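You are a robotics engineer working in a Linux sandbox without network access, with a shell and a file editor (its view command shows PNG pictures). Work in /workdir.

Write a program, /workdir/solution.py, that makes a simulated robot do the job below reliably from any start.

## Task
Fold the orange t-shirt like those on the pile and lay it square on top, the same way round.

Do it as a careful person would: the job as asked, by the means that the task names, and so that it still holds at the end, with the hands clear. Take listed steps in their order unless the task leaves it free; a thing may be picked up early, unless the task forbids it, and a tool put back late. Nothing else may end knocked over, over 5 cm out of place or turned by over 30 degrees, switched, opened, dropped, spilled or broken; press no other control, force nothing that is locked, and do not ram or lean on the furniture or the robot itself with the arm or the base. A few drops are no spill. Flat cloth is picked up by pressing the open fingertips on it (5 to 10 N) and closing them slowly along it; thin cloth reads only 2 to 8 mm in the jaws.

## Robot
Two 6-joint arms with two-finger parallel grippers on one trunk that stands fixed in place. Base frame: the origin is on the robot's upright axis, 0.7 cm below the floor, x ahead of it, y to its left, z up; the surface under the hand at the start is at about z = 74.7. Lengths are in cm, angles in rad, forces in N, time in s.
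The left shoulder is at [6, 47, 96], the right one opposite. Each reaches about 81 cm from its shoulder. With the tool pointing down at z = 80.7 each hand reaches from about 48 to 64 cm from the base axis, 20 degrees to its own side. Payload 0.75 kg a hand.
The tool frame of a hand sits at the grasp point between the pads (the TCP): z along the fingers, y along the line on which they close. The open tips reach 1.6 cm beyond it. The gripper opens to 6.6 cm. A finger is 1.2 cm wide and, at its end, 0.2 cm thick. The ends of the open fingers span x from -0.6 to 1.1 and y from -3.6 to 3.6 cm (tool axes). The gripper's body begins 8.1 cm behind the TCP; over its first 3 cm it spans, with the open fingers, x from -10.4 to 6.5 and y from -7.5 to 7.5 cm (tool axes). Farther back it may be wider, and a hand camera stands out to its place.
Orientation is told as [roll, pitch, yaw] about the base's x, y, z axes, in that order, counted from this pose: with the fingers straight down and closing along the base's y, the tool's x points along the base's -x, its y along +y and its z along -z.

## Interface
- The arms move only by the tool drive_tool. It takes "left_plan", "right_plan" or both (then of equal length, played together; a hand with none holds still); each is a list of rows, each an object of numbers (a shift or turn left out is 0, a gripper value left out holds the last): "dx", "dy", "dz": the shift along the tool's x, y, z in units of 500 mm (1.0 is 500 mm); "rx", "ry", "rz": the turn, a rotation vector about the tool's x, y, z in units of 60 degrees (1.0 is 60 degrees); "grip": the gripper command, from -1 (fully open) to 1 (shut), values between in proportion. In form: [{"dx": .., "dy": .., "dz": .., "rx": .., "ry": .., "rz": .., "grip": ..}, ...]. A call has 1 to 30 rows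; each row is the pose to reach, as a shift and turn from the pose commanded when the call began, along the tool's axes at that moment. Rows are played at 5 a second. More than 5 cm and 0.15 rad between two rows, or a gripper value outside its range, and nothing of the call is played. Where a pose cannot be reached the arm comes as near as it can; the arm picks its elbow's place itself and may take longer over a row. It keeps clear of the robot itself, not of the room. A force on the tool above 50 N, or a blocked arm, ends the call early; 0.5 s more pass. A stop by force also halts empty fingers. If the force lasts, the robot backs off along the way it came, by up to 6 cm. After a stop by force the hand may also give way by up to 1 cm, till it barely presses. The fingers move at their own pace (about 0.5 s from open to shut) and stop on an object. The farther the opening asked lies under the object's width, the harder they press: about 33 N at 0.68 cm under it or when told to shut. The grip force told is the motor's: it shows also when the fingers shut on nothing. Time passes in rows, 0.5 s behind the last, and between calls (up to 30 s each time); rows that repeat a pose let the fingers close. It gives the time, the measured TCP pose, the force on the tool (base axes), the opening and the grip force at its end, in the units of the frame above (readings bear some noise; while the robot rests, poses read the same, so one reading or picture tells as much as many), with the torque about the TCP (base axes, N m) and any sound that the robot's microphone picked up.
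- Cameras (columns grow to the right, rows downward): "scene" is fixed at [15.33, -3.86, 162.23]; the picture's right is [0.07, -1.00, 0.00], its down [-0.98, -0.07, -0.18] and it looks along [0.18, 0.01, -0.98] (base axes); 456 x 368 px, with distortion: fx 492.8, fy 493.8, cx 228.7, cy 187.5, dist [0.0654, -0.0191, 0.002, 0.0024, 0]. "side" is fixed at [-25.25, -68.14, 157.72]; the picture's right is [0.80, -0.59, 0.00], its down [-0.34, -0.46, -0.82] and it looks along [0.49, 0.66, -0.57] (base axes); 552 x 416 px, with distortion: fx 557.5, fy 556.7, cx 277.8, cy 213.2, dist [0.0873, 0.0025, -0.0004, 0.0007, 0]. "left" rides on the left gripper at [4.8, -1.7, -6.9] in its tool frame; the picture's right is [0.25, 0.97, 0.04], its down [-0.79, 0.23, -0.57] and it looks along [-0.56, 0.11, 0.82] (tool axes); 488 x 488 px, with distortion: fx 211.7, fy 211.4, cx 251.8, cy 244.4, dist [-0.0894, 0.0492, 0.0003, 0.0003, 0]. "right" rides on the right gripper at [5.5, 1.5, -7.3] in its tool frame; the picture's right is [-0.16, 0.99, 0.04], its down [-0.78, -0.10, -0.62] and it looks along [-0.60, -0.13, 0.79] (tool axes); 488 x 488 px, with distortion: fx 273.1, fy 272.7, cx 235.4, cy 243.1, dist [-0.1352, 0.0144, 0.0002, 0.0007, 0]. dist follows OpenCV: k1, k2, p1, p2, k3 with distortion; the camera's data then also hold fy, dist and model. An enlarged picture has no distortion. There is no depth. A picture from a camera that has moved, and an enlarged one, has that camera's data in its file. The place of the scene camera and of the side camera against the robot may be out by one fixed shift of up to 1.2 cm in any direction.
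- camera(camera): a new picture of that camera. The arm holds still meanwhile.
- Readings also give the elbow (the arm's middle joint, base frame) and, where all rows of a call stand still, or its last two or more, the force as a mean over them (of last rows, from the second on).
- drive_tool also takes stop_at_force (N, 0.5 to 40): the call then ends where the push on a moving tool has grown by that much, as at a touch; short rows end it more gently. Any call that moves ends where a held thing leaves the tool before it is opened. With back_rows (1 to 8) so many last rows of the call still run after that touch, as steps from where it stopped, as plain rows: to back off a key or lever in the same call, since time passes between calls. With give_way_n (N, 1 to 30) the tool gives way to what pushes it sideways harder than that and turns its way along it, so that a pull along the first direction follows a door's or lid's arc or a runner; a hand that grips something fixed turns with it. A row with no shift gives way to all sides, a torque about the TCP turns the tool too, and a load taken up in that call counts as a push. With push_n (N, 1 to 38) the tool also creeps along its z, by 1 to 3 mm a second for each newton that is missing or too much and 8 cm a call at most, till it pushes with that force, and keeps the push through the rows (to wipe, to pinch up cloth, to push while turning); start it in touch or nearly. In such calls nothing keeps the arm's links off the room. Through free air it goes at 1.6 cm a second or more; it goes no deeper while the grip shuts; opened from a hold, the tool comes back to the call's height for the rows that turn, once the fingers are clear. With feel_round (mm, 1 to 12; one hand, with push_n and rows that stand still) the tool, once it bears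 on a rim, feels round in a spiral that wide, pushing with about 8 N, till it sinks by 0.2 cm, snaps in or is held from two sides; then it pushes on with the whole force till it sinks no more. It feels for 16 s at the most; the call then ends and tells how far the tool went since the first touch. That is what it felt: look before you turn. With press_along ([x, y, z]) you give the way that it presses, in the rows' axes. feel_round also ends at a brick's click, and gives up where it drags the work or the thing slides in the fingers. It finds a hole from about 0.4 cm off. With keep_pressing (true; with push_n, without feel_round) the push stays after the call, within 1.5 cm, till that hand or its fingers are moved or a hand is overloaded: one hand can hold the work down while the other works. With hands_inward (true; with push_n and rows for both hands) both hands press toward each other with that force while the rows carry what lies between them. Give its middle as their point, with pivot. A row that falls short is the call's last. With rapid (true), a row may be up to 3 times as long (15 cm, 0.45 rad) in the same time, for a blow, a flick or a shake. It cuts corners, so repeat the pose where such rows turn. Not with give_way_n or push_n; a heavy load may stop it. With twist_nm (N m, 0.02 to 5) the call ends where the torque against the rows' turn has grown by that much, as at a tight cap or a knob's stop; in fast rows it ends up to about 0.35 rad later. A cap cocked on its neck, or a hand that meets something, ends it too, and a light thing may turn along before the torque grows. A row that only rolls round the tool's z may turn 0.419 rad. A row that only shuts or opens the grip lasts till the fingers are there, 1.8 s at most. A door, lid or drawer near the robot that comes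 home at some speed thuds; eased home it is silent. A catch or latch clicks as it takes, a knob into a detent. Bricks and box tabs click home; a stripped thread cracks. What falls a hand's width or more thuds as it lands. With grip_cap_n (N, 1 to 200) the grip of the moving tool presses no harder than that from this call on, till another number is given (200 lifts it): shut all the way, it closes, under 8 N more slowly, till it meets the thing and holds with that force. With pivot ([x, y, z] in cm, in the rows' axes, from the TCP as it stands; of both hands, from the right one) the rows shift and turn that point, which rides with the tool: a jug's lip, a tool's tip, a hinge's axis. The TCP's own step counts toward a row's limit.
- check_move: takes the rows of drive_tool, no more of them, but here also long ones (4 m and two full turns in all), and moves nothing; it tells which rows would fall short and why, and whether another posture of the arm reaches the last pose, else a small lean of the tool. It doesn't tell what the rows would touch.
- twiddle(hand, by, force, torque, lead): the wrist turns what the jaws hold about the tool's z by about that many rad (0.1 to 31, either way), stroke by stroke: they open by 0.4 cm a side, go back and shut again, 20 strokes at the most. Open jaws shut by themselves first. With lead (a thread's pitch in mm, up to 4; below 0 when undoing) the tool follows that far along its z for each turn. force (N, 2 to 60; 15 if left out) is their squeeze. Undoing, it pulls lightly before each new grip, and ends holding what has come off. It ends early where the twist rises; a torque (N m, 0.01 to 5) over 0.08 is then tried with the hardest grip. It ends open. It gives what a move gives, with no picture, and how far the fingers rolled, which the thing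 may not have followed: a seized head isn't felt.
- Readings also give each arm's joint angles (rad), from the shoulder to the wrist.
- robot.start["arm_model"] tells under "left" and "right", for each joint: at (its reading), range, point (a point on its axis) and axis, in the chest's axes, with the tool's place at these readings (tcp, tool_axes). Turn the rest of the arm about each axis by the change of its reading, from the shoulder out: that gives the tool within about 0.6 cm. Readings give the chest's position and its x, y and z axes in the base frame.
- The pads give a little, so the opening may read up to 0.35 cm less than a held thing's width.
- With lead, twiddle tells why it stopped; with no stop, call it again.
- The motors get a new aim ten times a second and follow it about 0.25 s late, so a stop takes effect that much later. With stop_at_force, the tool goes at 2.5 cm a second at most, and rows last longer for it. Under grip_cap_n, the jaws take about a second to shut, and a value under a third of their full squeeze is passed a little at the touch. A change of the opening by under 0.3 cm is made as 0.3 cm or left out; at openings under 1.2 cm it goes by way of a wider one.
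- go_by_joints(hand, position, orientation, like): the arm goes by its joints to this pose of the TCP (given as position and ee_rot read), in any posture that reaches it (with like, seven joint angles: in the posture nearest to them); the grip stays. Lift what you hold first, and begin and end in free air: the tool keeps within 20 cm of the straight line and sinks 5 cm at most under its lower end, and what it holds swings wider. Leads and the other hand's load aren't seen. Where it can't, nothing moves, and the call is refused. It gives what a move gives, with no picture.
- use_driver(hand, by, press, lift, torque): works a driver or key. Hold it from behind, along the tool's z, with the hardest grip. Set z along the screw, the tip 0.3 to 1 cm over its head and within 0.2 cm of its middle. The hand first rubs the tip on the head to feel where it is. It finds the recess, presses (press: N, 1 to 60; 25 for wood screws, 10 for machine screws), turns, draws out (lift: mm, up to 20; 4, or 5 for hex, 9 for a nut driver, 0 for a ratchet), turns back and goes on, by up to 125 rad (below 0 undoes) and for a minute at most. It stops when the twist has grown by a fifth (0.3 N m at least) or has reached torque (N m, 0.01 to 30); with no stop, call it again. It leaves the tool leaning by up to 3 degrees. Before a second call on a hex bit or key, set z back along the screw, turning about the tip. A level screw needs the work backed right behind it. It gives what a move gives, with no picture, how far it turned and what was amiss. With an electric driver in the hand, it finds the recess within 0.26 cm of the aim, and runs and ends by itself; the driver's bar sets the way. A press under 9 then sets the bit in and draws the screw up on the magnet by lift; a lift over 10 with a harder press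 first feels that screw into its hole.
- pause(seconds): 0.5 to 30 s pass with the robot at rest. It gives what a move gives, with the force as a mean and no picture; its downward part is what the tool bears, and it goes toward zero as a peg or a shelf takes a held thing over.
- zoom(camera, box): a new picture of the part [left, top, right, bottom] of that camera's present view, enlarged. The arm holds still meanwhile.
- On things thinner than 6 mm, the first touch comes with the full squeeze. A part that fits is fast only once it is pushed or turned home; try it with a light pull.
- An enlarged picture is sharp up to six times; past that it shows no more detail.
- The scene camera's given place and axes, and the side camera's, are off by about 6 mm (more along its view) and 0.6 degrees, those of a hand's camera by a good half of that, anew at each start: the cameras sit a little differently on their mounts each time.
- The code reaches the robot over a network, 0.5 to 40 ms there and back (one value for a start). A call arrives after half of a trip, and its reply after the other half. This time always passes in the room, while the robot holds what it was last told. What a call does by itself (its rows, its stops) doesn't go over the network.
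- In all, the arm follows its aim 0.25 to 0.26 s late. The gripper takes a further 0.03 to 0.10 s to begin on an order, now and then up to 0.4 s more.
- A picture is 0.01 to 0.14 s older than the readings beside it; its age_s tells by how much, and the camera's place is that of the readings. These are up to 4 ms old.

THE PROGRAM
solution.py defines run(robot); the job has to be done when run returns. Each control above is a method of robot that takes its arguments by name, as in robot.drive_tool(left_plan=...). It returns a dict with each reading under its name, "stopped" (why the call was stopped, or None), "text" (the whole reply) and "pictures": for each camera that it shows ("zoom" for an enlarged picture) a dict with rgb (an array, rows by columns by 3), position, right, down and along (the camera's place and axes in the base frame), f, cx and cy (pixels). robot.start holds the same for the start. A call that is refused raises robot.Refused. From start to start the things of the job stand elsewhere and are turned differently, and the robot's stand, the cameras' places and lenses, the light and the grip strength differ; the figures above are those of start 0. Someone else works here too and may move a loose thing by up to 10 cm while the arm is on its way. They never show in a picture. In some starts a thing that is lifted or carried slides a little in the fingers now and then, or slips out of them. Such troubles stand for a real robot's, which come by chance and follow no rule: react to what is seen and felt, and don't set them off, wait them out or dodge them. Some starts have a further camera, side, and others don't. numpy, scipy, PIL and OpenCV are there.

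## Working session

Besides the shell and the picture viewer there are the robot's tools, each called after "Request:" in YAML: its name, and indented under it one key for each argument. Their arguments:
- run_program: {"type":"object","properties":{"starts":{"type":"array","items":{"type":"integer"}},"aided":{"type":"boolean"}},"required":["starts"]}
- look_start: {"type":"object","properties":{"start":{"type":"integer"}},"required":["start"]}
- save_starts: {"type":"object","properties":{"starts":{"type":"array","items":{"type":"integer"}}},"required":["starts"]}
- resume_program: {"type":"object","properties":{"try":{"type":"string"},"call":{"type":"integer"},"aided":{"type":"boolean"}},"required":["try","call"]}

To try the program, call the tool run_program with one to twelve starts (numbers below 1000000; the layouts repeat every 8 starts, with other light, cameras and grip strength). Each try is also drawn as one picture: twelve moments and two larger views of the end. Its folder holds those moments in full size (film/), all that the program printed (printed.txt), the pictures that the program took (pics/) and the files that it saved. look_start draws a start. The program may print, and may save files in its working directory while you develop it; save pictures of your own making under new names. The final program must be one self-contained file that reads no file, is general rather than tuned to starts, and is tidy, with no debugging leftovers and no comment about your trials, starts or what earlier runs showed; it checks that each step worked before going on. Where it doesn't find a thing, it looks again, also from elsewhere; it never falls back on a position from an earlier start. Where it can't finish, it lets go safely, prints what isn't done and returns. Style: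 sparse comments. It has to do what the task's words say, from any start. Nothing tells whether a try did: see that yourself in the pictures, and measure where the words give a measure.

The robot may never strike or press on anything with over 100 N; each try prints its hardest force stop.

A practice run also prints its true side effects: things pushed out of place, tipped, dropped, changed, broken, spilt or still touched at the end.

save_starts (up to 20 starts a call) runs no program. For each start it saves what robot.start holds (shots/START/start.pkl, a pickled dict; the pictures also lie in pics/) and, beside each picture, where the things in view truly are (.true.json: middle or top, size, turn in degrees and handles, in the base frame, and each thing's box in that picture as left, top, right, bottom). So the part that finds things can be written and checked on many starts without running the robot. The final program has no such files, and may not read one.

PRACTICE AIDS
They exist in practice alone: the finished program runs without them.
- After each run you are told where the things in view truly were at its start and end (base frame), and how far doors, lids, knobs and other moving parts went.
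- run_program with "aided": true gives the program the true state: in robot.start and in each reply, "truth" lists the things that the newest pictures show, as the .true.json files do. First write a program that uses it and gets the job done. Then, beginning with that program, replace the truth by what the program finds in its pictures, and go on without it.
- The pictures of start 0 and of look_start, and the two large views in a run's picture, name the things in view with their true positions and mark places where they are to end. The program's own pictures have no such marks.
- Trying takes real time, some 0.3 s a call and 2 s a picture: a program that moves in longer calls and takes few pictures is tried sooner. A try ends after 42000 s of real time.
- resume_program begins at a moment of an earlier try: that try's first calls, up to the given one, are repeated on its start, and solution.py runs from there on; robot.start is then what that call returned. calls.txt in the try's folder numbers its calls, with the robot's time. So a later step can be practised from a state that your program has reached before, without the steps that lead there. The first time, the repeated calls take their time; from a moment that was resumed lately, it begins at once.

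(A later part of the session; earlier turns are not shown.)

```bash
cd /workdir/dev; cat fold.py stack.py main.py
```

```text
TAPER = 2.4
CURL = 1.7


class Folder(Spreader):
    """Folding the open shirt: both sides in, then the hem up to the collar."""

    def fold_over(self, hands, creases, targets, heights, way, rots):
        """Carry the pinched edges over their creases to the targets, and wipe them flat there."""
        for share, rounds in ((1, 2), (.35, 1), (0, 1)):
            spots, levels = targets + share * (creases - targets), heights + share * (.85 * distance(creases, targets) + .3)
            self.rig.steer({h: h.touching(at(xy, self.z + level), rot) for h, xy, level, rot in zip(hands, spots, levels, rots)}, rounds, step=2)
            self.check_hold(hands)
            log('over', [(h.fingertips - at(xy, self.z)).round(1).tolist() for h, xy in zip(hands, spots)])  #D
        self.peek('over')  #D
        wipes = [min(5, 1.4 * (73 - distance(xy, h.shoulder[:2]))) for h, xy in zip(hands, targets)]
        self.rig.move({h: [(h.pos + at(.3 * way, 0), rot, opening(2.5)), (h.pos + at(wipe * way, .6), rot)]
                       for h, rot, wipe in zip(hands, rots, wipes)}, step=.9)
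        self.peek('wiped')  #D
        self.rig.move({h: [(h.pos + 10 * UP, rot)] for h, rot in zip(hands, rots)})

    def fold_side(self, sight, pose, sign, line, heights):
        """Fold one side in by its sleeve and its hem corner; line is how far from the middle the crease passes the chest."""
        hands, out = self.hands[::sign], sign * pose.axes[1]
        chest, waist = pose.world([[CUFF[0], sign * (line + CURL)], [HEM[0], sign * (line + CURL - TAPER)]])
        axis = unit(chest - waist)
        hem = sight.edge(pose.world([-35, 11 * sign]), -pose.axes[0])
        corner = sight.edge(hem + max(2.8, 28.6 - hem[0]) * pose.axes[0], out)

        # The sleeve is taken as near to its tip as the hand can carry it over.
        for place, bite in np.linspace((-12.5, 3.4), (-18.5, 4.8), 13):
            spots = np.array([sight.edge(pose.world([place, 0]), out) - bite * out, corner - 3.5 * out])
            creases = chest + np.outer((spots - chest) @ axis, axis)
            targets = 2 * creases - spots + np.outer([-.5, -.8], axis)
            if distance(targets[0], hands[0].shoulder[:2]) < 70.5:
                break
        log('fold side', sign, pose.local(spots).round(1).tolist(), line, targets.round(1).tolist())  #D
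        self.pinch({h: (spot, -out) for h, spot in zip(hands, spots)}, gap=5)
        sleeve_rot, hem_rot = (upright(2 * pose.angle - h.yaw, tilt) for h, tilt in zip(hands, (.5, 0)))
        self.fold_over(hands, creases, targets, heights, -out, [sleeve_rot, turn(.45 * sign * at(axis, 0)) @ hem_rot])

    def fold_second_side(self, pose, line):
        sight = self.look('half')
        marks = np.concatenate([along([NAPE, NECK]), along([NAPE, NECK, SHOULDER], -1), along([ARMPIT, HEM, HEM_MIDDLE], -1)])
        pose = refine(sight, pose, marks)
        edge = sight.sides_at(pose, range(-42, -5, 3))[:, 0]
        log('half', pose.origin, np.degrees(pose.angle), 'edge', edge, 'fit', np.mean(misfit(sight, pose, marks) < 1.5), sight.face_up)  #D
        expect(np.mean(misfit(sight, pose, marks) < 1.5) > .7, 'the shirt does not lie flat')
        expect(5.5 < edge.min() and edge.max() < 13, 'the first side is not folded straight')
        chest = edge[-6:].mean()
        self.fold_side(sight, pose, -1, line + .8 * (self.pile.width / 2 - .4 - chest), (2.7, 2.1))
        return pose

    def fold_hem(self, pose):
        sight = self.look('strip')
        places = np.arange(-43, -5)
        slope, offset = np.polyfit(places[9:] + 20, sight.sides_at(pose, places[9:]).mean(1), 1)
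        pose = Pose(*pose.world([-20, offset]), pose.angle + .6 * slope)
        pose = Pose(*pose.world([sight.ends_at(pose, np.arange(-7, 8), 0)[:, 0].reshape(3, 5).max(1)[::2].mean(), 0]), pose.angle)
        edges = sight.sides_at(pose, places)
        widths = edges[:, 0] - edges[:, 1]
        span = max(widths[1:5].mean() - 5.6, 9.6)
        across = edges[1:5].mean() + span * APART
        hems = sight.ends_at(pose, across, -30)[:, 1]
        log('strip', pose.origin, np.degrees(pose.angle), 'widths', widths[::3], 'middles', edges.mean(1)[::3], 'hems', hems)  #D
        expect(abs(widths[-18:].mean() - self.pile.width) < 2.5 and widths.max() < self.pile.width + 3 and widths[2:].min() > 13,
               'the sides are not folded to width')
        held, way = np.column_stack([hems + 3.7, across]), pose.axes[0]
        held[:, 0] += np.maximum(0, self.near_edge(-6, 6) + 5.6 - pose.world(held)[:, 0])

        # The hands stand back to back; they lean, if the robot's front lets them, so that the outer fingers scrape up every layer.
        lean = np.clip((pose.world(held)[:, 0].min() - 28.6) / 10, -.25, .12)
        rots = {h: upright(pose.angle + 1.45 * h.side, -.22) for h in self.hands}
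        self.pinch({h: (spot, way) for h, spot in zip(self.hands, pose.world(held))}, 5.2,
                   {h: turn(-lean * at(pose.axes[1], 0)) @ rot for h, rot in rots.items()})
        self.peek('hem')  #D
        held[:, 1] += APART
        ends = np.column_stack([-1 - held[:, 0] + hems.mean(), held[:, 1] - across.mean() + edges[-18:].mean()])

        # The hands reach the collar only once the strip has been drawn nearer by its raised hem.
        def raised(shift):
            return {h: h.touching(at(spot, self.z + 22), rots[h]) for h, spot in zip(self.hands, pose.world(held + [shift, 0]))}
        self.carry(raised(8), step=2.5)
        self.rig.steer(raised(-2), step=2)
        self.peek('drawn')  #D
        drawn = np.mean([p[0] - pose.local(h.fingertips[:2])[0] for h, p in zip(self.hands, held)]) + 10.2
        n0 = self.tee.get('neck', 0) if self.tee else 0; s = self.glance('drawn'); log('drawn', drawn, 'true', self.tee and distance(n0, self.tee['neck']), 'seen', s.ends_at(pose, np.arange(-7, 8), -22)[:, 0], [h.fingertips[2] - self.z for h in self.hands])  #D
        pose = Pose(*pose.world([-drawn, 0]), pose.angle)
        self.fold_over(self.hands, pose.world((held + ends) / 2), pose.world(ends), (3.4, 3.4), way, rots.values())
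        return pose
PILE_GYRATION = 7.7
CREASE_PLACE = np.array([37.5, 10.5])
PUSH_TILTS = (*np.arange(.4, .9, .02), *np.arange(.38, .2, -.02))


class Stacker(Folder):
    """Bringing the pile to where both hands reach it, laying the folded shirt on it and pushing it back."""

    def packet(self, sight, pose):
        """Pose of the middle of the folded shirt's crease, the shirt's length, and its width at the crease."""
        pose = Pose(*middle(sight.mask), pose.angle)
        places = np.arange(-7, 8)
        for _ in range(2):
            sides, ends = sight.sides_at(pose, places), sight.ends_at(pose, places, 0)
            skew = (np.polyfit(places, sides.mean(1), 1)[0] - np.polyfit(places, ends[:, 1], 1)[0]) / 2
            pose = Pose(*pose.world([0, sides.mean()]), pose.angle + skew)
        length, widths = np.percentile(ends[:, 0], 80) - ends[:, 1].mean(), sides[:, 0] - sides[:, 1]
        log('packet', pose.origin, np.degrees(pose.angle), 'size %.1f %.1f' % (length, widths.mean()), 'fill %.2f' % (sight.area / length / widths.mean()), ends.T[:, ::2].round(1).tolist(), sides.T[:, ::2].round(1).tolist(), self.tee and (self.tee['corners'], self.tee['top_z'] - self.z))  #D
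        expect(abs(length - 1 - self.pile.length) < 3 and abs(widths.mean() - self.pile.width) < 2.8
               and .85 < sight.area / length / widths.mean() < 1.06, 'the shirt is not folded to size')
        return Pose(*pose.world([ends[:, 1].mean(), sides[:4].mean()]), pose.angle), length, widths[:4].mean()

    def push_course(self, goal):
        """Poses of the pile on an arc towards the goal, and the pose, in the pile's frame, of the fingers that drive it so."""
        pile = self.pile
        shift = distance(goal.origin, pile.centre)
        spin = np.clip(wrap(goal.angle - pile.angle), -.09 * shift, .09 * shift)
        course, length = heading(goal.origin - pile.centre) - spin / 2, shift / np.sinc(spin / 2 / np.pi)
        way, across = frame(course - pile.angle)
        lines = np.outer(np.array([-2.9, 2.9]) - PILE_GYRATION ** 2 * spin / length, across)
        depths = (np.array([pile.length, pile.width]) / 2 + np.sign(way) * lines) / np.maximum(abs(way), 1e-6)
        contacts = lines - np.outer(depths.min(1), way)
        poses = [Pose(*pile.centre + t * length * np.sinc(t * spin / 2 / np.pi) * frame(course + t * spin / 2)[0], pile.angle + t * spin)
                 for t in np.linspace(0, 1, int(length / 1.5) + 2)]
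        return poses, Pose(*contacts.mean(0), heading(contacts[1] - contacts[0]) - np.pi / 2)

    def push_pile(self, goal):
        """Push low against the pile's side with the open fingers, as far as one hand can."""
        poses, fingers = self.push_course(goal)
        routes = {}
        for hand in self.hands:
            route = routes[hand] = []
            flip = abs(wrap(poses[len(poses) // 2].angle + fingers.angle - hand.outward(self.pile.centre))) > 1.9
            for pose, gap in [(poses[0], 3.2), *((pose, -1.6) for pose in poses)]:
                spot, yaw = at(pose.world(fingers.world([-gap, 0])), self.z + 1.4), pose.angle + fingers.angle
                rot = hand.first_to_reach([spot], (upright(yaw, tilt) @ turn(flip * np.pi * UP) for tilt in PUSH_TILTS))
                if rot is None:
                    break
                route.append((spot - TIP * rot[:, 2], rot))
        hand = max(self.hands, key=lambda h: len(routes[h]))
        log('push', self.pile.centre, round(np.degrees(self.pile.angle)), 'to', goal.origin, round(np.degrees(goal.angle)), 'fingers', fingers.origin, round(np.degrees(fingers.angle)), len(poses), [len(r) - 1 for r in routes.values()])  #D
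        if len(routes[hand]) < 3:
            return False
        (start, rot), *route = routes[hand]
        self.rig.move({hand: [(at(start, self.z + 26), upright(hand.outward(start)), OPEN), (start + 13 * UP, rot), (start + 3 * UP, rot)]}, rest=1)
        self.rig.steer({hand: (start, rot)})
        self.rig.move({hand: [(pos + hand.lag * UP, rot) for pos, rot in route]})
        self.rig.steer({hand: route[-1]})
        self.peek('pushed')  #D
        back = hand.pos - hand.lag * [1, 1, 0] - at(3.5 * frame(poses[len(route) - 1].angle + fingers.angle)[0], -1)
        self.rig.move({hand: [(back, None), (back + 15 * UP, None)]})
        self.pile = self.pile.moved(poses[len(route) - 1])
        return True

    def slide_pile(self, goal):
        pile = self.pile
        beyond = Pose(*goal.origin + 2.5 * unit(goal.origin - pile.centre), goal.angle + .1 * wrap(goal.angle - pile.angle))
        self.slide(self.right, Pose(*pile.centre, pile.angle), beyond, pile.height)
        self.pile = pile.moved(goal)

    def make_room(self, sight):
        """Slide the pile aside if it stands where the shirt is to be spread."""
        for _ in range(3):
            if self.pile_edge < -28.5:
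                break
            self.slide_pile(Pose(max(self.pile.centre[0], self.near_edge(-30, -50) + 13), -41, 0))
            sight = self.look('room', PILE_STATIONS)
        return sight

    def bring_together(self, pose):
        """Slide the folded shirt and the pile side by side before the robot."""
        stand = Pose(max(self.near_edge(3, -32) + 12.5, 41), -7, 0)
        for _ in range(5):
            crease, length, width = self.packet(self.look('packet', PILE_STATIONS if self.pile.centre[1] < -20 else ()), pose)
            shirt_there = distance(crease.origin, CREASE_PLACE) < 2 and abs(wrap(crease.angle - np.pi / 2)) < .15
            pile_there = distance(self.pile.centre, stand.origin) < 3 and abs(wrap(self.pile.angle)) < .2
            if shirt_there and pile_there:
                return crease, length, width
            if not shirt_there:
                pose = Pose(*CREASE_PLACE + [0, length / 2] + unit(CREASE_PLACE - crease.origin), np.pi / 2 + .1 * wrap(np.pi / 2 - crease.angle))
                self.slide(self.left, Pose(*crease.world([length / 2, 0]), crease.angle), pose, 2.2)
            if not pile_there:
                self.slide_pile(stand)
        raise Setback('the shirt and the pile could not be brought together')

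    def return_pile(self):
        home = self.home
        if self.covered and self.pile.centre[1] > -14 and self.push_pile(Pose(self.pile.centre[0], max(home.origin[1], -21), 0)):
            self.look('pushed', PILE_STATIONS)
        for _ in range(4):
            if distance(home.origin, self.pile.centre) < 1.5:
                break
            if not self.covered:
                self.slide_pile(home)
            elif not self.push_pile(home):
                break
            self.look('pushed', PILE_STATIONS)
        log('home', home.origin, np.degrees(home.angle))  #D
        return distance(home.origin, self.pile.centre) < 4.5 and abs(wrap(home.angle - self.pile.angle)) < .45

    def holding(self, xy, height, facing, lean, span, tilts=(.4, .4)):
        """Poses of both hands with their fingertips on either side of xy, tilted so that their bodies keep apart."""
        across = at(frame(facing)[1], 0)
        return {h: h.touching(at(xy, self.z + height) + h.side * span / 2 * across, turn(-lean * across) @ upright(facing - h.side * np.pi / 2, tilt))
                for h, tilt in zip(self.hands, tilts)}

    def lay_on_pile(self, pose):
        """The shirt hangs from both ends of its crease; drawn back over the pile, it comes to lie face up."""
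        crease, length, width = self.bring_together(pose)
        pile, facing, span, drop = self.pile, crease.angle - np.pi, max(width - 6, 12.4), length - 2.3
        self.rig.move({self.left: [((44, 24, self.z + 26), upright(-1.7))]})
        self.pinch({h: (crease.world([3.2, -h.side * span / 2]), crease.axes[0]) for h in self.hands}, 6,
                   {h: rot for h, (_, rot) in self.holding(crease.world([4, 0]), 0, facing, -.22, span, (.34, .52)).items()})
        tips = crease.local([h.fingertips[:2] for h in self.hands])[:, 1]
        span, aside = np.ptp(tips), -tips.mean()
        log('span', span, 'aside', aside)  #D

        def over(place, height, lean):
            return self.holding(pile.centre + [place, aside] @ pile.axes, pile.height + height, pile.angle, lean, span)
        high, edge, first = pile.height + drop + 6, pile.length / 2, [*crease.world([2, 0]), facing + .3]
        self.carry(self.holding(crease.world([8, 0]), 15, facing, -.1, span, (.34, .52)), self.holding(first, high, first[2], 0, span), step=2.5)
        self.peek('lifted')  #D
        path = np.linspace(first, [*pile.centre + (edge + 5.5) * pile.axes[0], pile.angle], 5)[1:]
        self.carry(*(self.holding(p, high, p[2], 0, span) for p in path), step=2.5)
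        self.rig.steer(over(edge + 5.5, drop - 2.5, 0), step=2, rest=1)
        self.check_hold(self.hands)
        self.peek('above')  #D
        self.covered = True
        self.rig.steer(over(edge - 7, drop - 2.7, .2), 1, step=1.5)
        self.rig.steer(over(edge - 15, drop - 8, .25), 1, step=1.5)
        self.peek('half')  #D
        self.rig.steer(over(.4 - drop / 2, 2.5, .25), step=1.5)
        self.peek('lain')  #D
        self.rig.move({h: [(None, None, opening(4)), (h.pos - 4 * h.rot[:, 2] - at(pile.axes[0], 0), None)] for h in self.hands}, step=1)
        self.rig.move({h: [(h.pos + 10 * UP, None)] for h in self.hands})

    def overhang(self):
        """How far cloth juts out over the pile: for each of two places on the left, the right, the collar's end and the crease."""
        pile = self.pile
        views = self.look('top').views
        level = self.z + pile.height + .8
        for view in views:
            view.classify(level, self.top)
        sight, pose = Sight(views, level, polygon(pile.corners())), Pose(*pile.centre, pile.angle)
        over = np.concatenate([abs(sight.sides_at(pose, (5, -6))).T - pile.width / 2, abs(sight.ends_at(pose, (5, -5), 0)).T - pile.length / 2])
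        log('overhang', over.round(1).tolist(), 'lime', [pose.local(p).round(1).tolist() for v in views for p, r in limes(v, level, 2.5)])  #D
        return over
class Job(Stacker):
    def __init__(self, robot):
        super().__init__(robot)
        self.lead = None
        self.hem_lays = 0

    def release(self):
        """Open both hands, after setting down what they still carry."""
        holder = next((h for h in self.hands if h.grip > .9 and h.gap > THIN and h.seen_pos[2] > self.z + 16), None)
        others = [h for h in self.hands if h is not holder]
        self.let_go(others, JAWS)
        self.park(others)
        if holder:
            spot = (42, 26) if holder is self.left else (40, 8)
            rot = upright(holder.outward(spot))
            self.rig.move({holder: [(at(holder.pos, self.z + 45), None), (at(spot, self.z + 45), rot), (at(spot, self.z + 9), rot)]})
            self.let_go([holder], JAWS)
            self.park([holder])

    def insist(self, step, *arguments):
        """Repeat a step whose pinch came up empty."""
        for _ in range(2):
            try:
                return step(*arguments)
            except Missed:
                log('MISSED')  #D
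                self.release()
        return step(*arguments)

    def lies_ready(self, sight, body):
        hem = body.pose.world(HEM_MIDDLE)
        collar_free = body.slopes.mean() - 2 * max(0, body.lacking.max() - 1) > 3.2 - self.hem_lays
        return (body.fit > .88 and body.spans.min() > 18.5 and collar_free and not sight.face_up
                and abs(body.pose.angle) < .15 and abs(hem[1]) < 3.5 and abs(body.pose.world([-17, 0])[1]) < 4
                and -3 < hem[0] - self.hem_line < 2.5)

    def unfold(self, sight, body):
        """Take the hem corners if they lie free, else the cuffs, else any tip."""
        sides = find_sides(sight) if sight.area > 650 else []
        ring = outline(sight.mask)
        hems = [body.hems] if body and body.fit > .85 and self.hem_lays < 3 else []
        cuffs = [body.cuffs] if body and body.spans.min() > 21 else []
        cuffs += [(s.cuff, ring[np.argmax(distance(ring, s.hem))]) for s in sides if distance(ring, s.hem).max() > 46]
        log('SIDES', [(s.sign, round(np.degrees(s.pose.angle)), s.cuff.round().tolist(), s.hem.round().tolist(), False) for s in sides], 'up', sight.face_up)  #D

        def take(pairs):
            return any(distance(*tips) > 20 and self.take_tips(sight, sorted(tips, key=lambda tip: -tip[1])) for tips in pairs)
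        lays, self.hem_lays = self.hem_lays, 0
        if take(hems):
            log('DO open_out')  #D
            wrong_face = sight.face_up and abs(body.pose.angle) < 1.2 and sight.area > 1350
            self.open_out(wrong_face)
            self.hem_lays = 1 if wrong_face else lays + 1
        elif take(cuffs):
            log('DO lay_taut')  #D
            self.lay_taut()
        else:
            log('DO loosen')  #D
            self.loosen(sight, sides)
        self.misses = []

    def advance(self, sight):
        """Take the shirt one step on; True once it lies on the pile."""
        body = find_body(sight) if sight.area > 750 else None
        if body: log('BODY', body.pose.world(HEM_MIDDLE), round(np.degrees(wrap(body.pose.angle))), 'fit %.2f surplus %d' % (body.fit, body.surplus), body.spans, body.lacking, body.slopes, sight.face_up)  #D
        if not (body and self.lies_ready(sight, body)):
            self.unfold(sight, body)
            return False
        log('DO fold')  #D
        line = self.pile.width / 2 - .3
        self.fold_side(sight, body.pose, 1, line, (2, 1.9))
        pose = self.insist(self.fold_second_side, body.pose, line)
        self.insist(self.lay_on_pile, self.insist(self.fold_hem, pose))
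        self.overhang()
        return True

    def work(self, sight):
        for _ in range(30):
            try:
                if self.advance(self.make_room(sight)):
                    return expect(self.return_pile(), 'the pile is not back in its place', Failed)
            except (Setback, self.robot.Refused) as trouble:
                log('SETBACK', trouble)  #D
                self.release()
                self.covered, self.lead = False, None
            sight = self.look('open')
            if time.time() - T0 > LIMIT: raise Failed('out of time')  #D
        raise Failed('the shirt is not folded')


def run(robot):
    job = Job(robot)
    try:
        job.work(job.survey())
        log('DONE')  #D
    except (Failed, Setback, robot.Refused) as trouble:
        job.release()
        print('Not done:', trouble)
        log('FAILED', trouble)  #D
    except Exception: import traceback; log(traceback.format_exc()); print(traceback.format_exc()[-150:])  #D
    pickle.dump(TRACK, open('track.pkl', 'wb')); log('real', time.time() - T0)  #D
LIMIT = 3300  #D
```

```bash
cd /workdir/dev; cat shirt.py scene.py; cat summ.sh build.sh both.sh
```

```text
# Half of the flat shirt: along (from the neck towards the collar's side) and across.
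NAPE, NECK, SHOULDER, CUFF, UNDERCUFF, ARMPIT, HEM, HEM_MIDDLE = HALF = np.array(
    [[-1.5, 0], [0, 5.3], [-4.8, 14.7], [-14, 26.3], [-21, 21], [-19.8, 17], [-46.6, 16.5], [-46.6, 0]])
WHOLE = np.vstack([HALF, HALF[::-1] * [1, -1]])


class Pose:
    """Where the shirt lies: its neck, and the heading from the hem to the neck."""

    def __init__(self, x, y, angle):
        self.origin, self.angle, self.axes = np.array([x, y]), wrap(angle), frame(angle)

    def world(self, points):
        return self.origin + np.asarray(points) @ self.axes

    def local(self, points):
        return (np.asarray(points) - self.origin) @ self.axes.T


def along(corners, side=1):
    """Points one centimetre apart on a run of the half outline, each with its outward normal."""
    rows = []
    for a, b in zip(corners, corners[1:]):
        count = max(1, int(round(distance(a, b))))
        rows += [[a + (b - a) * (i + .5) / count, unit(b - a)[::-1] * [1, -1]] for i in range(count)]
    return np.array(rows) * [1, side]


def misfit(sight, pose, marks):
    """Distance of each mark from the outline, the more where the outline faces another way."""
    points, normals = pose.world(marks[:, 0]), marks[:, 1] @ pose.axes
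    facing = (sample(sight.depth, points - normals) - sample(sight.depth, points + normals)) / 2
    return np.hypot(sample(sight.depth, points), 2 * (1 - facing))


def refine(sight, pose, marks):
    x = [*pose.origin, pose.angle]
    for noise in (2, .8):
        x = least_squares(lambda x: sample(sight.depth, Pose(*x).world(marks[:, 0])), x, loss='cauchy', f_scale=noise,
                          x_scale=[1, 1, .04], diff_step=1e-3, max_nfev=30).x
    return Pose(*x)


class Side:
    """One side of the shirt, from its hem corner to its cuff; sign is that of its across values."""

    def __init__(self, pose, sign, cuff, hem, sleeve):
        self.pose, self.sign, self.cuff, self.hem, self.sleeve = pose, sign, cuff, hem, sleeve


def find_sides(sight):
    """Stretches of the outline that run straight from a corner to an armpit and on round a sleeve."""
    ring = ndimage.gaussian_filter1d(outline(sight.mask), 2, axis=0, mode='wrap')
    sides = []
    for tip in sight.tips():
        for way in (1, -1):
            run = np.roll(ring, -np.argmin(distance(ring, tip)), 0)[::way]
            lengths = np.cumsum(distance(run, np.roll(run, 1, 0)))
            run = np.column_stack([np.interp(np.arange(0, 60, .5), lengths, values) for values in run.T])
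            seam = run[10:36]
            axis = np.linalg.svd(seam - seam.mean(0))[2][0]
            axes = frame(heading(axis * np.sign(axis @ (seam[-1] - seam[0]))))
            sign = -np.sign(np.sum(sample(sight.depth, seam + axes[1]) - sample(sight.depth, seam - axes[1])))
            corner = seam.mean(0) + axes[0] * ((tip - seam.mean(0)) @ axes[0])
            pose = Pose(*(corner - HEM * [1, sign] @ axes), heading(axes[0]))
            a, c = (pose.local(run) * [1, sign]).T
            top = 44 + np.argmax((c + .25 * a)[44:105])
            armpit = np.argmax(c[42:74] - c[32:64] > 3) + 32
            straight = np.ptp(c[10:36]) < 1.5 and -5 < c[0] - HEM[1] < 2.5
            sleeve = c[armpit + 10] - c[armpit] > 3 and top - armpit < 44 and 21 < c[top] < 33 and -28 < a[top] < -7
            if straight and sleeve and all(distance(run[top], s.cuff) > 4 or s.sign != sign for s in sides):
                sides.append(Side(pose, sign, run[top], tip, run[top + 10]))
    return sides


class Body:
    """A shirt whose hem and side seams lie flat; lists hold its left and its right part, seen from the hem."""

    def __init__(self, sight, pose, marks):
        self.pose = pose
        ring = outline(sight.mask)
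        a, c = pose.local(ring).T
        self.hems = [ring[np.argmax(s * c - a - 99 * (a > -36))] for s in (1, -1)]
        self.cuffs = [ring[np.argmax(s * c + .25 * a - 99 * (a < -28))] for s in (1, -1)]
        self.spans = abs(pose.local(self.cuffs)[:, 1])
        shoulders = np.concatenate([along([NECK, SHOULDER], s) for s in (1, -1)])
        self.lacking = -sample(sight.depth, pose.world(shoulders[:, 0])).reshape(2, -1).mean(1)
        tops = sight.ends_at(pose, np.outer((1, -1), (4, 5, 6, 12, 13, 14)).ravel(), -24)[:, 0].reshape(2, 2, 3).mean(2)
        self.slopes = tops[:, 0] - tops[:, 1]
        self.surplus = area(sight.mask & ~morph(polygon(pose.world(WHOLE)), cv2.MORPH_DILATE, 2))
        self.fit = np.mean(misfit(sight, pose, marks) < 1.8) - self.surplus / 200


def find_body(sight):
    """The flat body between two corners that lie a hem's width apart, or None."""
    marks = np.concatenate([along([ARMPIT - [6, 0], HEM, HEM_MIDDLE], s) for s in (1, -1)])
    bodies = []
    for left, right in permutations(sight.tips(), 2):
        if 26 < distance(left, right) < 39:
            angle = heading(left - right) - np.pi / 2
            bodies.append(Body(sight, refine(sight, Pose(*(left + right) / 2 - HEM[0] * frame(angle)[0], angle), marks), marks))
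    return max((body for body in bodies if body.fit > .55), key=lambda body: body.fit, default=None)
PRINT_OFFSET = 3.6


def chroma(rgb):
    logs = np.log(blur(rgb, .15) + 4)
    return logs[..., :2] - logs[..., 1:]


def frame(angle):
    return np.array([[np.cos(angle), np.sin(angle)], [-np.sin(angle), np.cos(angle)]])


def middle(mask):
    return GRID[mask].mean(0).astype(float)


def hull(points):
    return cv2.convexHull(np.float32(points))[:, 0].astype(float)


def depth_inside(corners, points):
    """How far points lie inside a convex polygon (negative: outside)."""
    edges = np.roll(corners, -1, 0) - corners
    normals = edges[:, ::-1] * [-1, 1] / np.linalg.norm(edges, axis=1, keepdims=True)
    normals *= np.sign(np.sum(normals * (corners.mean(0) - corners), axis=1, keepdims=True))
    return (np.asarray(points) @ normals.T - np.sum(normals * corners, axis=1)).min(-1)


def find_table(views, spots):
    """Corners of the table: its grain is alike in all views only as far as its top goes."""
    agree, weight = np.zeros((2, *GRID.shape[:2]), 'f4')
    for i, a in enumerate(views):
        for b in views[:i]:
            agree += a.grain * b.grain
            weight += (a.grain ** 2 + b.grain ** 2) / 2 * (a.bare & b.bare)
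    inner = polygon(hull(spots))
    slopes = np.concatenate([np.stack(np.gradient(v.grain), -1)[inner & v.bare] for v in views])
    axes = frame(wrap(heading(np.linalg.eigh(slopes.T @ slopes)[1][:, 1]), np.pi / 2))
    local, held = GRID @ axes.T, spots @ axes.T
    low, high = np.percentile(held, [8, 92], axis=0)
    steps = sum(np.linalg.norm(np.gradient(blur(np.log(v.rgb + 4), .3), axis=(0, 1)), axis=(0, 3)) * morph(v.rgb.max(2) > 0, cv2.MORPH_ERODE, 1.2)
                for v in views)
    limits = np.zeros((2, 2))
    for k in (0, 1):
        band = (local[..., 1 - k] > low[1 - k]) & (local[..., 1 - k] < high[1 - k])
        for j, (sign, begin) in enumerate(((-1, low[k]), (1, high[k]))):
            bins = np.floor(2 * sign * (local[..., k] - begin)).astype(int) + 8
            use = band & (bins >= 0)
            a, w, step = (np.convolve(np.bincount(bins[use], v[use], 400), np.ones(3), 'same') for v in (agree, weight, steps))
            end = 8 + np.argmax(((a < .3 * w) | (w < 20))[8:])
            limits[j, k] = begin + sign * (end - 15.5 + np.argmax(step[end - 8:end + 8])) / 2
    return np.array([[limits[i, 0], limits[j, 1]] for i, j in ((0, 0), (1, 0), (1, 1), (0, 1))]) @ axes


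class Block:
    """A stack of folded cloth as an upright box; angle is the heading of its collar end."""

    def __init__(self, centre, angle, length, width, height, guessed=False):
        self.centre, self.angle = np.array(centre, float), angle
        self.length, self.width, self.height = length, width, height
        self.axes, self.guessed = frame(angle), guessed

    def moved(self, pose, guessed=True):
        return Block(pose.origin, pose.angle, self.length, self.width, self.height, guessed)

    def corners(self, margin=0):
        half = np.array([self.length, self.width]) / 2 + margin
        return self.centre + np.array([[1, 1], [-1, 1], [-1, -1], [1, -1]]) * half @ self.axes

    def shadow(self, view, z, margin=0):
        """The part of the table that the block hides from a view."""
        eye, corners = view.place()[0], self.corners(margin)
        return hull([*corners, *(eye[:2] + (corners - eye[:2]) * (eye[2] - z) / (eye[2] - z - self.height - margin))])


def rim(view, mask):
    """Points where mask borders on bare table in a view."""
    edge = morph(mask, cv2.MORPH_DILATE, .2) & ~mask
    return GRID[edge & view.clear][::2].astype(float)


def fit_block(views, z, guess, spread, reach=3.5):
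    """The block whose outline suits all views best, and the share of the outline that lies on it."""
    start = np.array([*guess.centre, guess.angle, guess.length, guess.width, guess.height])
    x = start
    for reach, noise in ((reach, 1.), (2., .3)):
        rims = []
        for view in views:
            points = rim(view, view.cloth)
            points = points[depth_inside(Block(x[:2], *x[2:]).shadow(view, z), points) > -reach]
            rims.append(points[depth_inside(hull([*points, x[:2]]), points) < 3 * noise] if len(points) > 10 else points)

        def gaps(x):
            block = Block(x[:2], *x[2:])
            return np.concatenate([depth_inside(block.shadow(v, z), points) + .1 for v, points in zip(views, rims)])

        def residuals(x):
            g = gaps(x) / noise
            return np.concatenate([.3 * g / (1 + g ** 2) ** .4, (x - start) / spread])
        x = least_squares(residuals, x, diff_step=1e-3, x_scale=[1, 1, .1, 1, 1, 1], max_nfev=25).x
    g = gaps(x)
    return Block(x[:2], *x[2:]), np.sum(abs(g) < .7) / (len(g) + 20)


def limes(view, z, height):
    """Middles and radii of the whole, round green prints that a view shows, taken to lie at height."""
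    eye, found = view.place()[0], []
    shrink = (eye[2] - z - height) / (eye[2] - z)
    for blob in blobs(view.print, 35):
        centre, radius = cv2.minEnclosingCircle(np.float32(outline(blob)))
        if area(blob) > .72 * np.pi * radius ** 2 and view.cloth[morph(blob, cv2.MORPH_DILATE, .4)].all():
            found.append((eye[:2] + (middle(blob) - eye[:2]) * shrink, np.sqrt(area(blob) / np.pi) * shrink))
    return found


def find_block(views, z, like, near=None):
    """A folded shirt of about the size `like`, found by its print; None if no view shows one."""
    inside = np.any([v.cloth for v in views], 0) & ~np.any([v.clear for v in views], 0)
    spots, best = [], (None, .4)
    for lime, radius in (found for view in views for found in limes(view, z, like.height)):
        if any(distance(lime, s) < 3 for s in spots) or (near is not None and distance(lime, near) > 18):
            continue
        spots.append(lime)

        def placed(angle):
            return Block(lime + PRINT_OFFSET * frame(angle)[0], angle, like.length, like.width, like.height)

        def cover(block):
            return 2 * inside[polygon(block.corners())].mean() - inside[polygon(block.corners(2))].mean()
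        block = fit_block(views, z, max(map(placed, np.arange(0, 2 * np.pi, .1)), key=cover), [5, 5, .5, 2, 2, 1])[0]
        angle = block.angle + np.pi / 2 * np.round(wrap(heading(block.centre - lime) - block.angle) / (np.pi / 2))
        guess = Block(block.centre, wrap(angle), like.length, like.width, like.height)
        block, quality = fit_block(views, z, guess, [5, 5, .5, 1, 1, .5])
        if quality > best[1]:
            best = block, quality
    return best[0]


def follow_block(views, z, pile):
    """Where the pile stands with the shirt on it, given about where it should."""
    inside = np.any([v.cloth for v in views], 0) & ~np.any([v.clear for v in views], 0) & polygon(pile.corners(10))
    guesses = [Block(centre, pile.angle + spin, pile.length, pile.width, pile.height + 2.5)
               for centre in (pile.centre, middle(inside | polygon(pile.corners(-9)))) for spin in (0, -.4, .4)]
    block, quality = max((fit_block(views, z, guess, [5, 5, .5, .5, .5, .7]) for guess in guesses), key=lambda fit: fit[1])
    log('follow', quality, block.length, block.width, block.height)  #D
    return pile.moved(Pose(*block.centre, block.angle), False) if quality > .3 else None


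class Sight:
    """What one round of views shows of the shirt."""

    def __init__(self, views, z, table, pile=None):
        self.views = views
        free = [v.seen & ~polygon(pile.shadow(v, z, .8)) if pile else v.seen for v in views]
        cloth = np.any([v.cloth & f for v, f in zip(views, free)], 0) & ~np.any([v.clear for v in views], 0)
        cloth &= morph(table, cv2.MORPH_DILATE, 6)
        parts = [b for b in blobs(morph(morph(cloth, cv2.MORPH_OPEN, .3), cv2.MORPH_CLOSE, 1), 15) if area(b & table) > 15]
        self.mask = ndimage.binary_fill_holes(parts[0]) if parts else cloth & False
        self.face_up = max(area((v.green | v.print) & f & self.mask) for v, f in zip(views, free)) > 15
        self.area = area(self.mask)
        self.depth = blur(ndimage.distance_transform_edt(self.mask) - ndimage.distance_transform_edt(~self.mask), .3) / SCALE

    def inward(self, xy, radius=3):
        """Direction into the cloth at a point of its outline."""
        return unit(middle((distance(GRID, xy) < radius) & self.mask) - xy)

    def tips(self):
        """Corners of the outline, the sharpest first."""
        points = outline(self.mask)
        filled = sample(cv2.filter2D(self.mask.astype('f4'), -1, disc(3) / disc(3).sum()), points)
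        rank = np.argsort(np.argsort(filled))
        peaks = np.flatnonzero(rank == ndimage.minimum_filter1d(rank, 6 * SCALE, mode='wrap'))
        return points[peaks[np.argsort(rank[peaks])][:13]]

    def edge(self, start, way):
        """The last point of the cloth on a ray that starts inside it."""
        points = start + np.outer(np.arange(0, 40, .1), way)
        return points[np.argmax(sample(self.depth, points) < 0)]

    def sides_at(self, pose, places):
        """For each place along the shirt, how far the cloth goes across: to the near side and to the far side."""
        return np.array([[pose.local(self.edge(pose.world([a, 0]), s * pose.axes[1]))[1] for s in (1, -1)] for a in places])

    def ends_at(self, pose, places, start):
        """For each place across the shirt, how far the cloth goes along: to the collar's end and to the other."""
        return np.array([[pose.local(self.edge(pose.world([start, c]), s * pose.axes[0]))[0] for s in (1, -1)] for c in places])
#!/bin/bash
for k in $(ls -d /workdir/runs/$1*); do echo $(basename $k | sed 's/.*start//'): $(awk '/^LOOK/{if ($3=="open"||$3=="survey") printf "%s ", $5; else if ($3!="trail" && $3!="face" && $3!="drawn") printf "%s ", $3} /^DO /{printf "%s ", ($2=="loosen")?"L":($2=="lay_taut")?"C":($2=="open_out")?"H":$2} /^SETBACK|^MISSED|^FAILED|^DONE|Error/{printf "[%s] ", $0} /^real/{printf "%.0fmin", $2/60}' $k/log.txt); done
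#!/bin/bash
cd /workdir/dev
for f in "$@"; do cat $f.py; echo; echo; done > ../solution.py
python3 -m py_compile ../solution.py && wc -l ../solution.py; rm -rf ../__pycache__
#!/bin/bash
# both.sh RUN start snap-regex px cols : looks and snaps on one sheet
cd /workdir/dev; python3 show.py ${SC:-1} ${LC:-4} $1:$2:${LK:-*}; cp ../m.png ../m1.png; python3 snaps.py $1_start$2 "$3" $4 $5; python3 - <<'F'
import cv2,numpy as np
a=cv2.imread('/workdir/m1.png'); b=cv2.imread('/workdir/m.png'); w=max(a.shape[1],b.shape[1]); cv2.imwrite('/workdir/m.png',np.vstack([np.pad(i,((0,0),(0,w-i.shape[1]),(0,0))) for i in (a,b)]))
F
```

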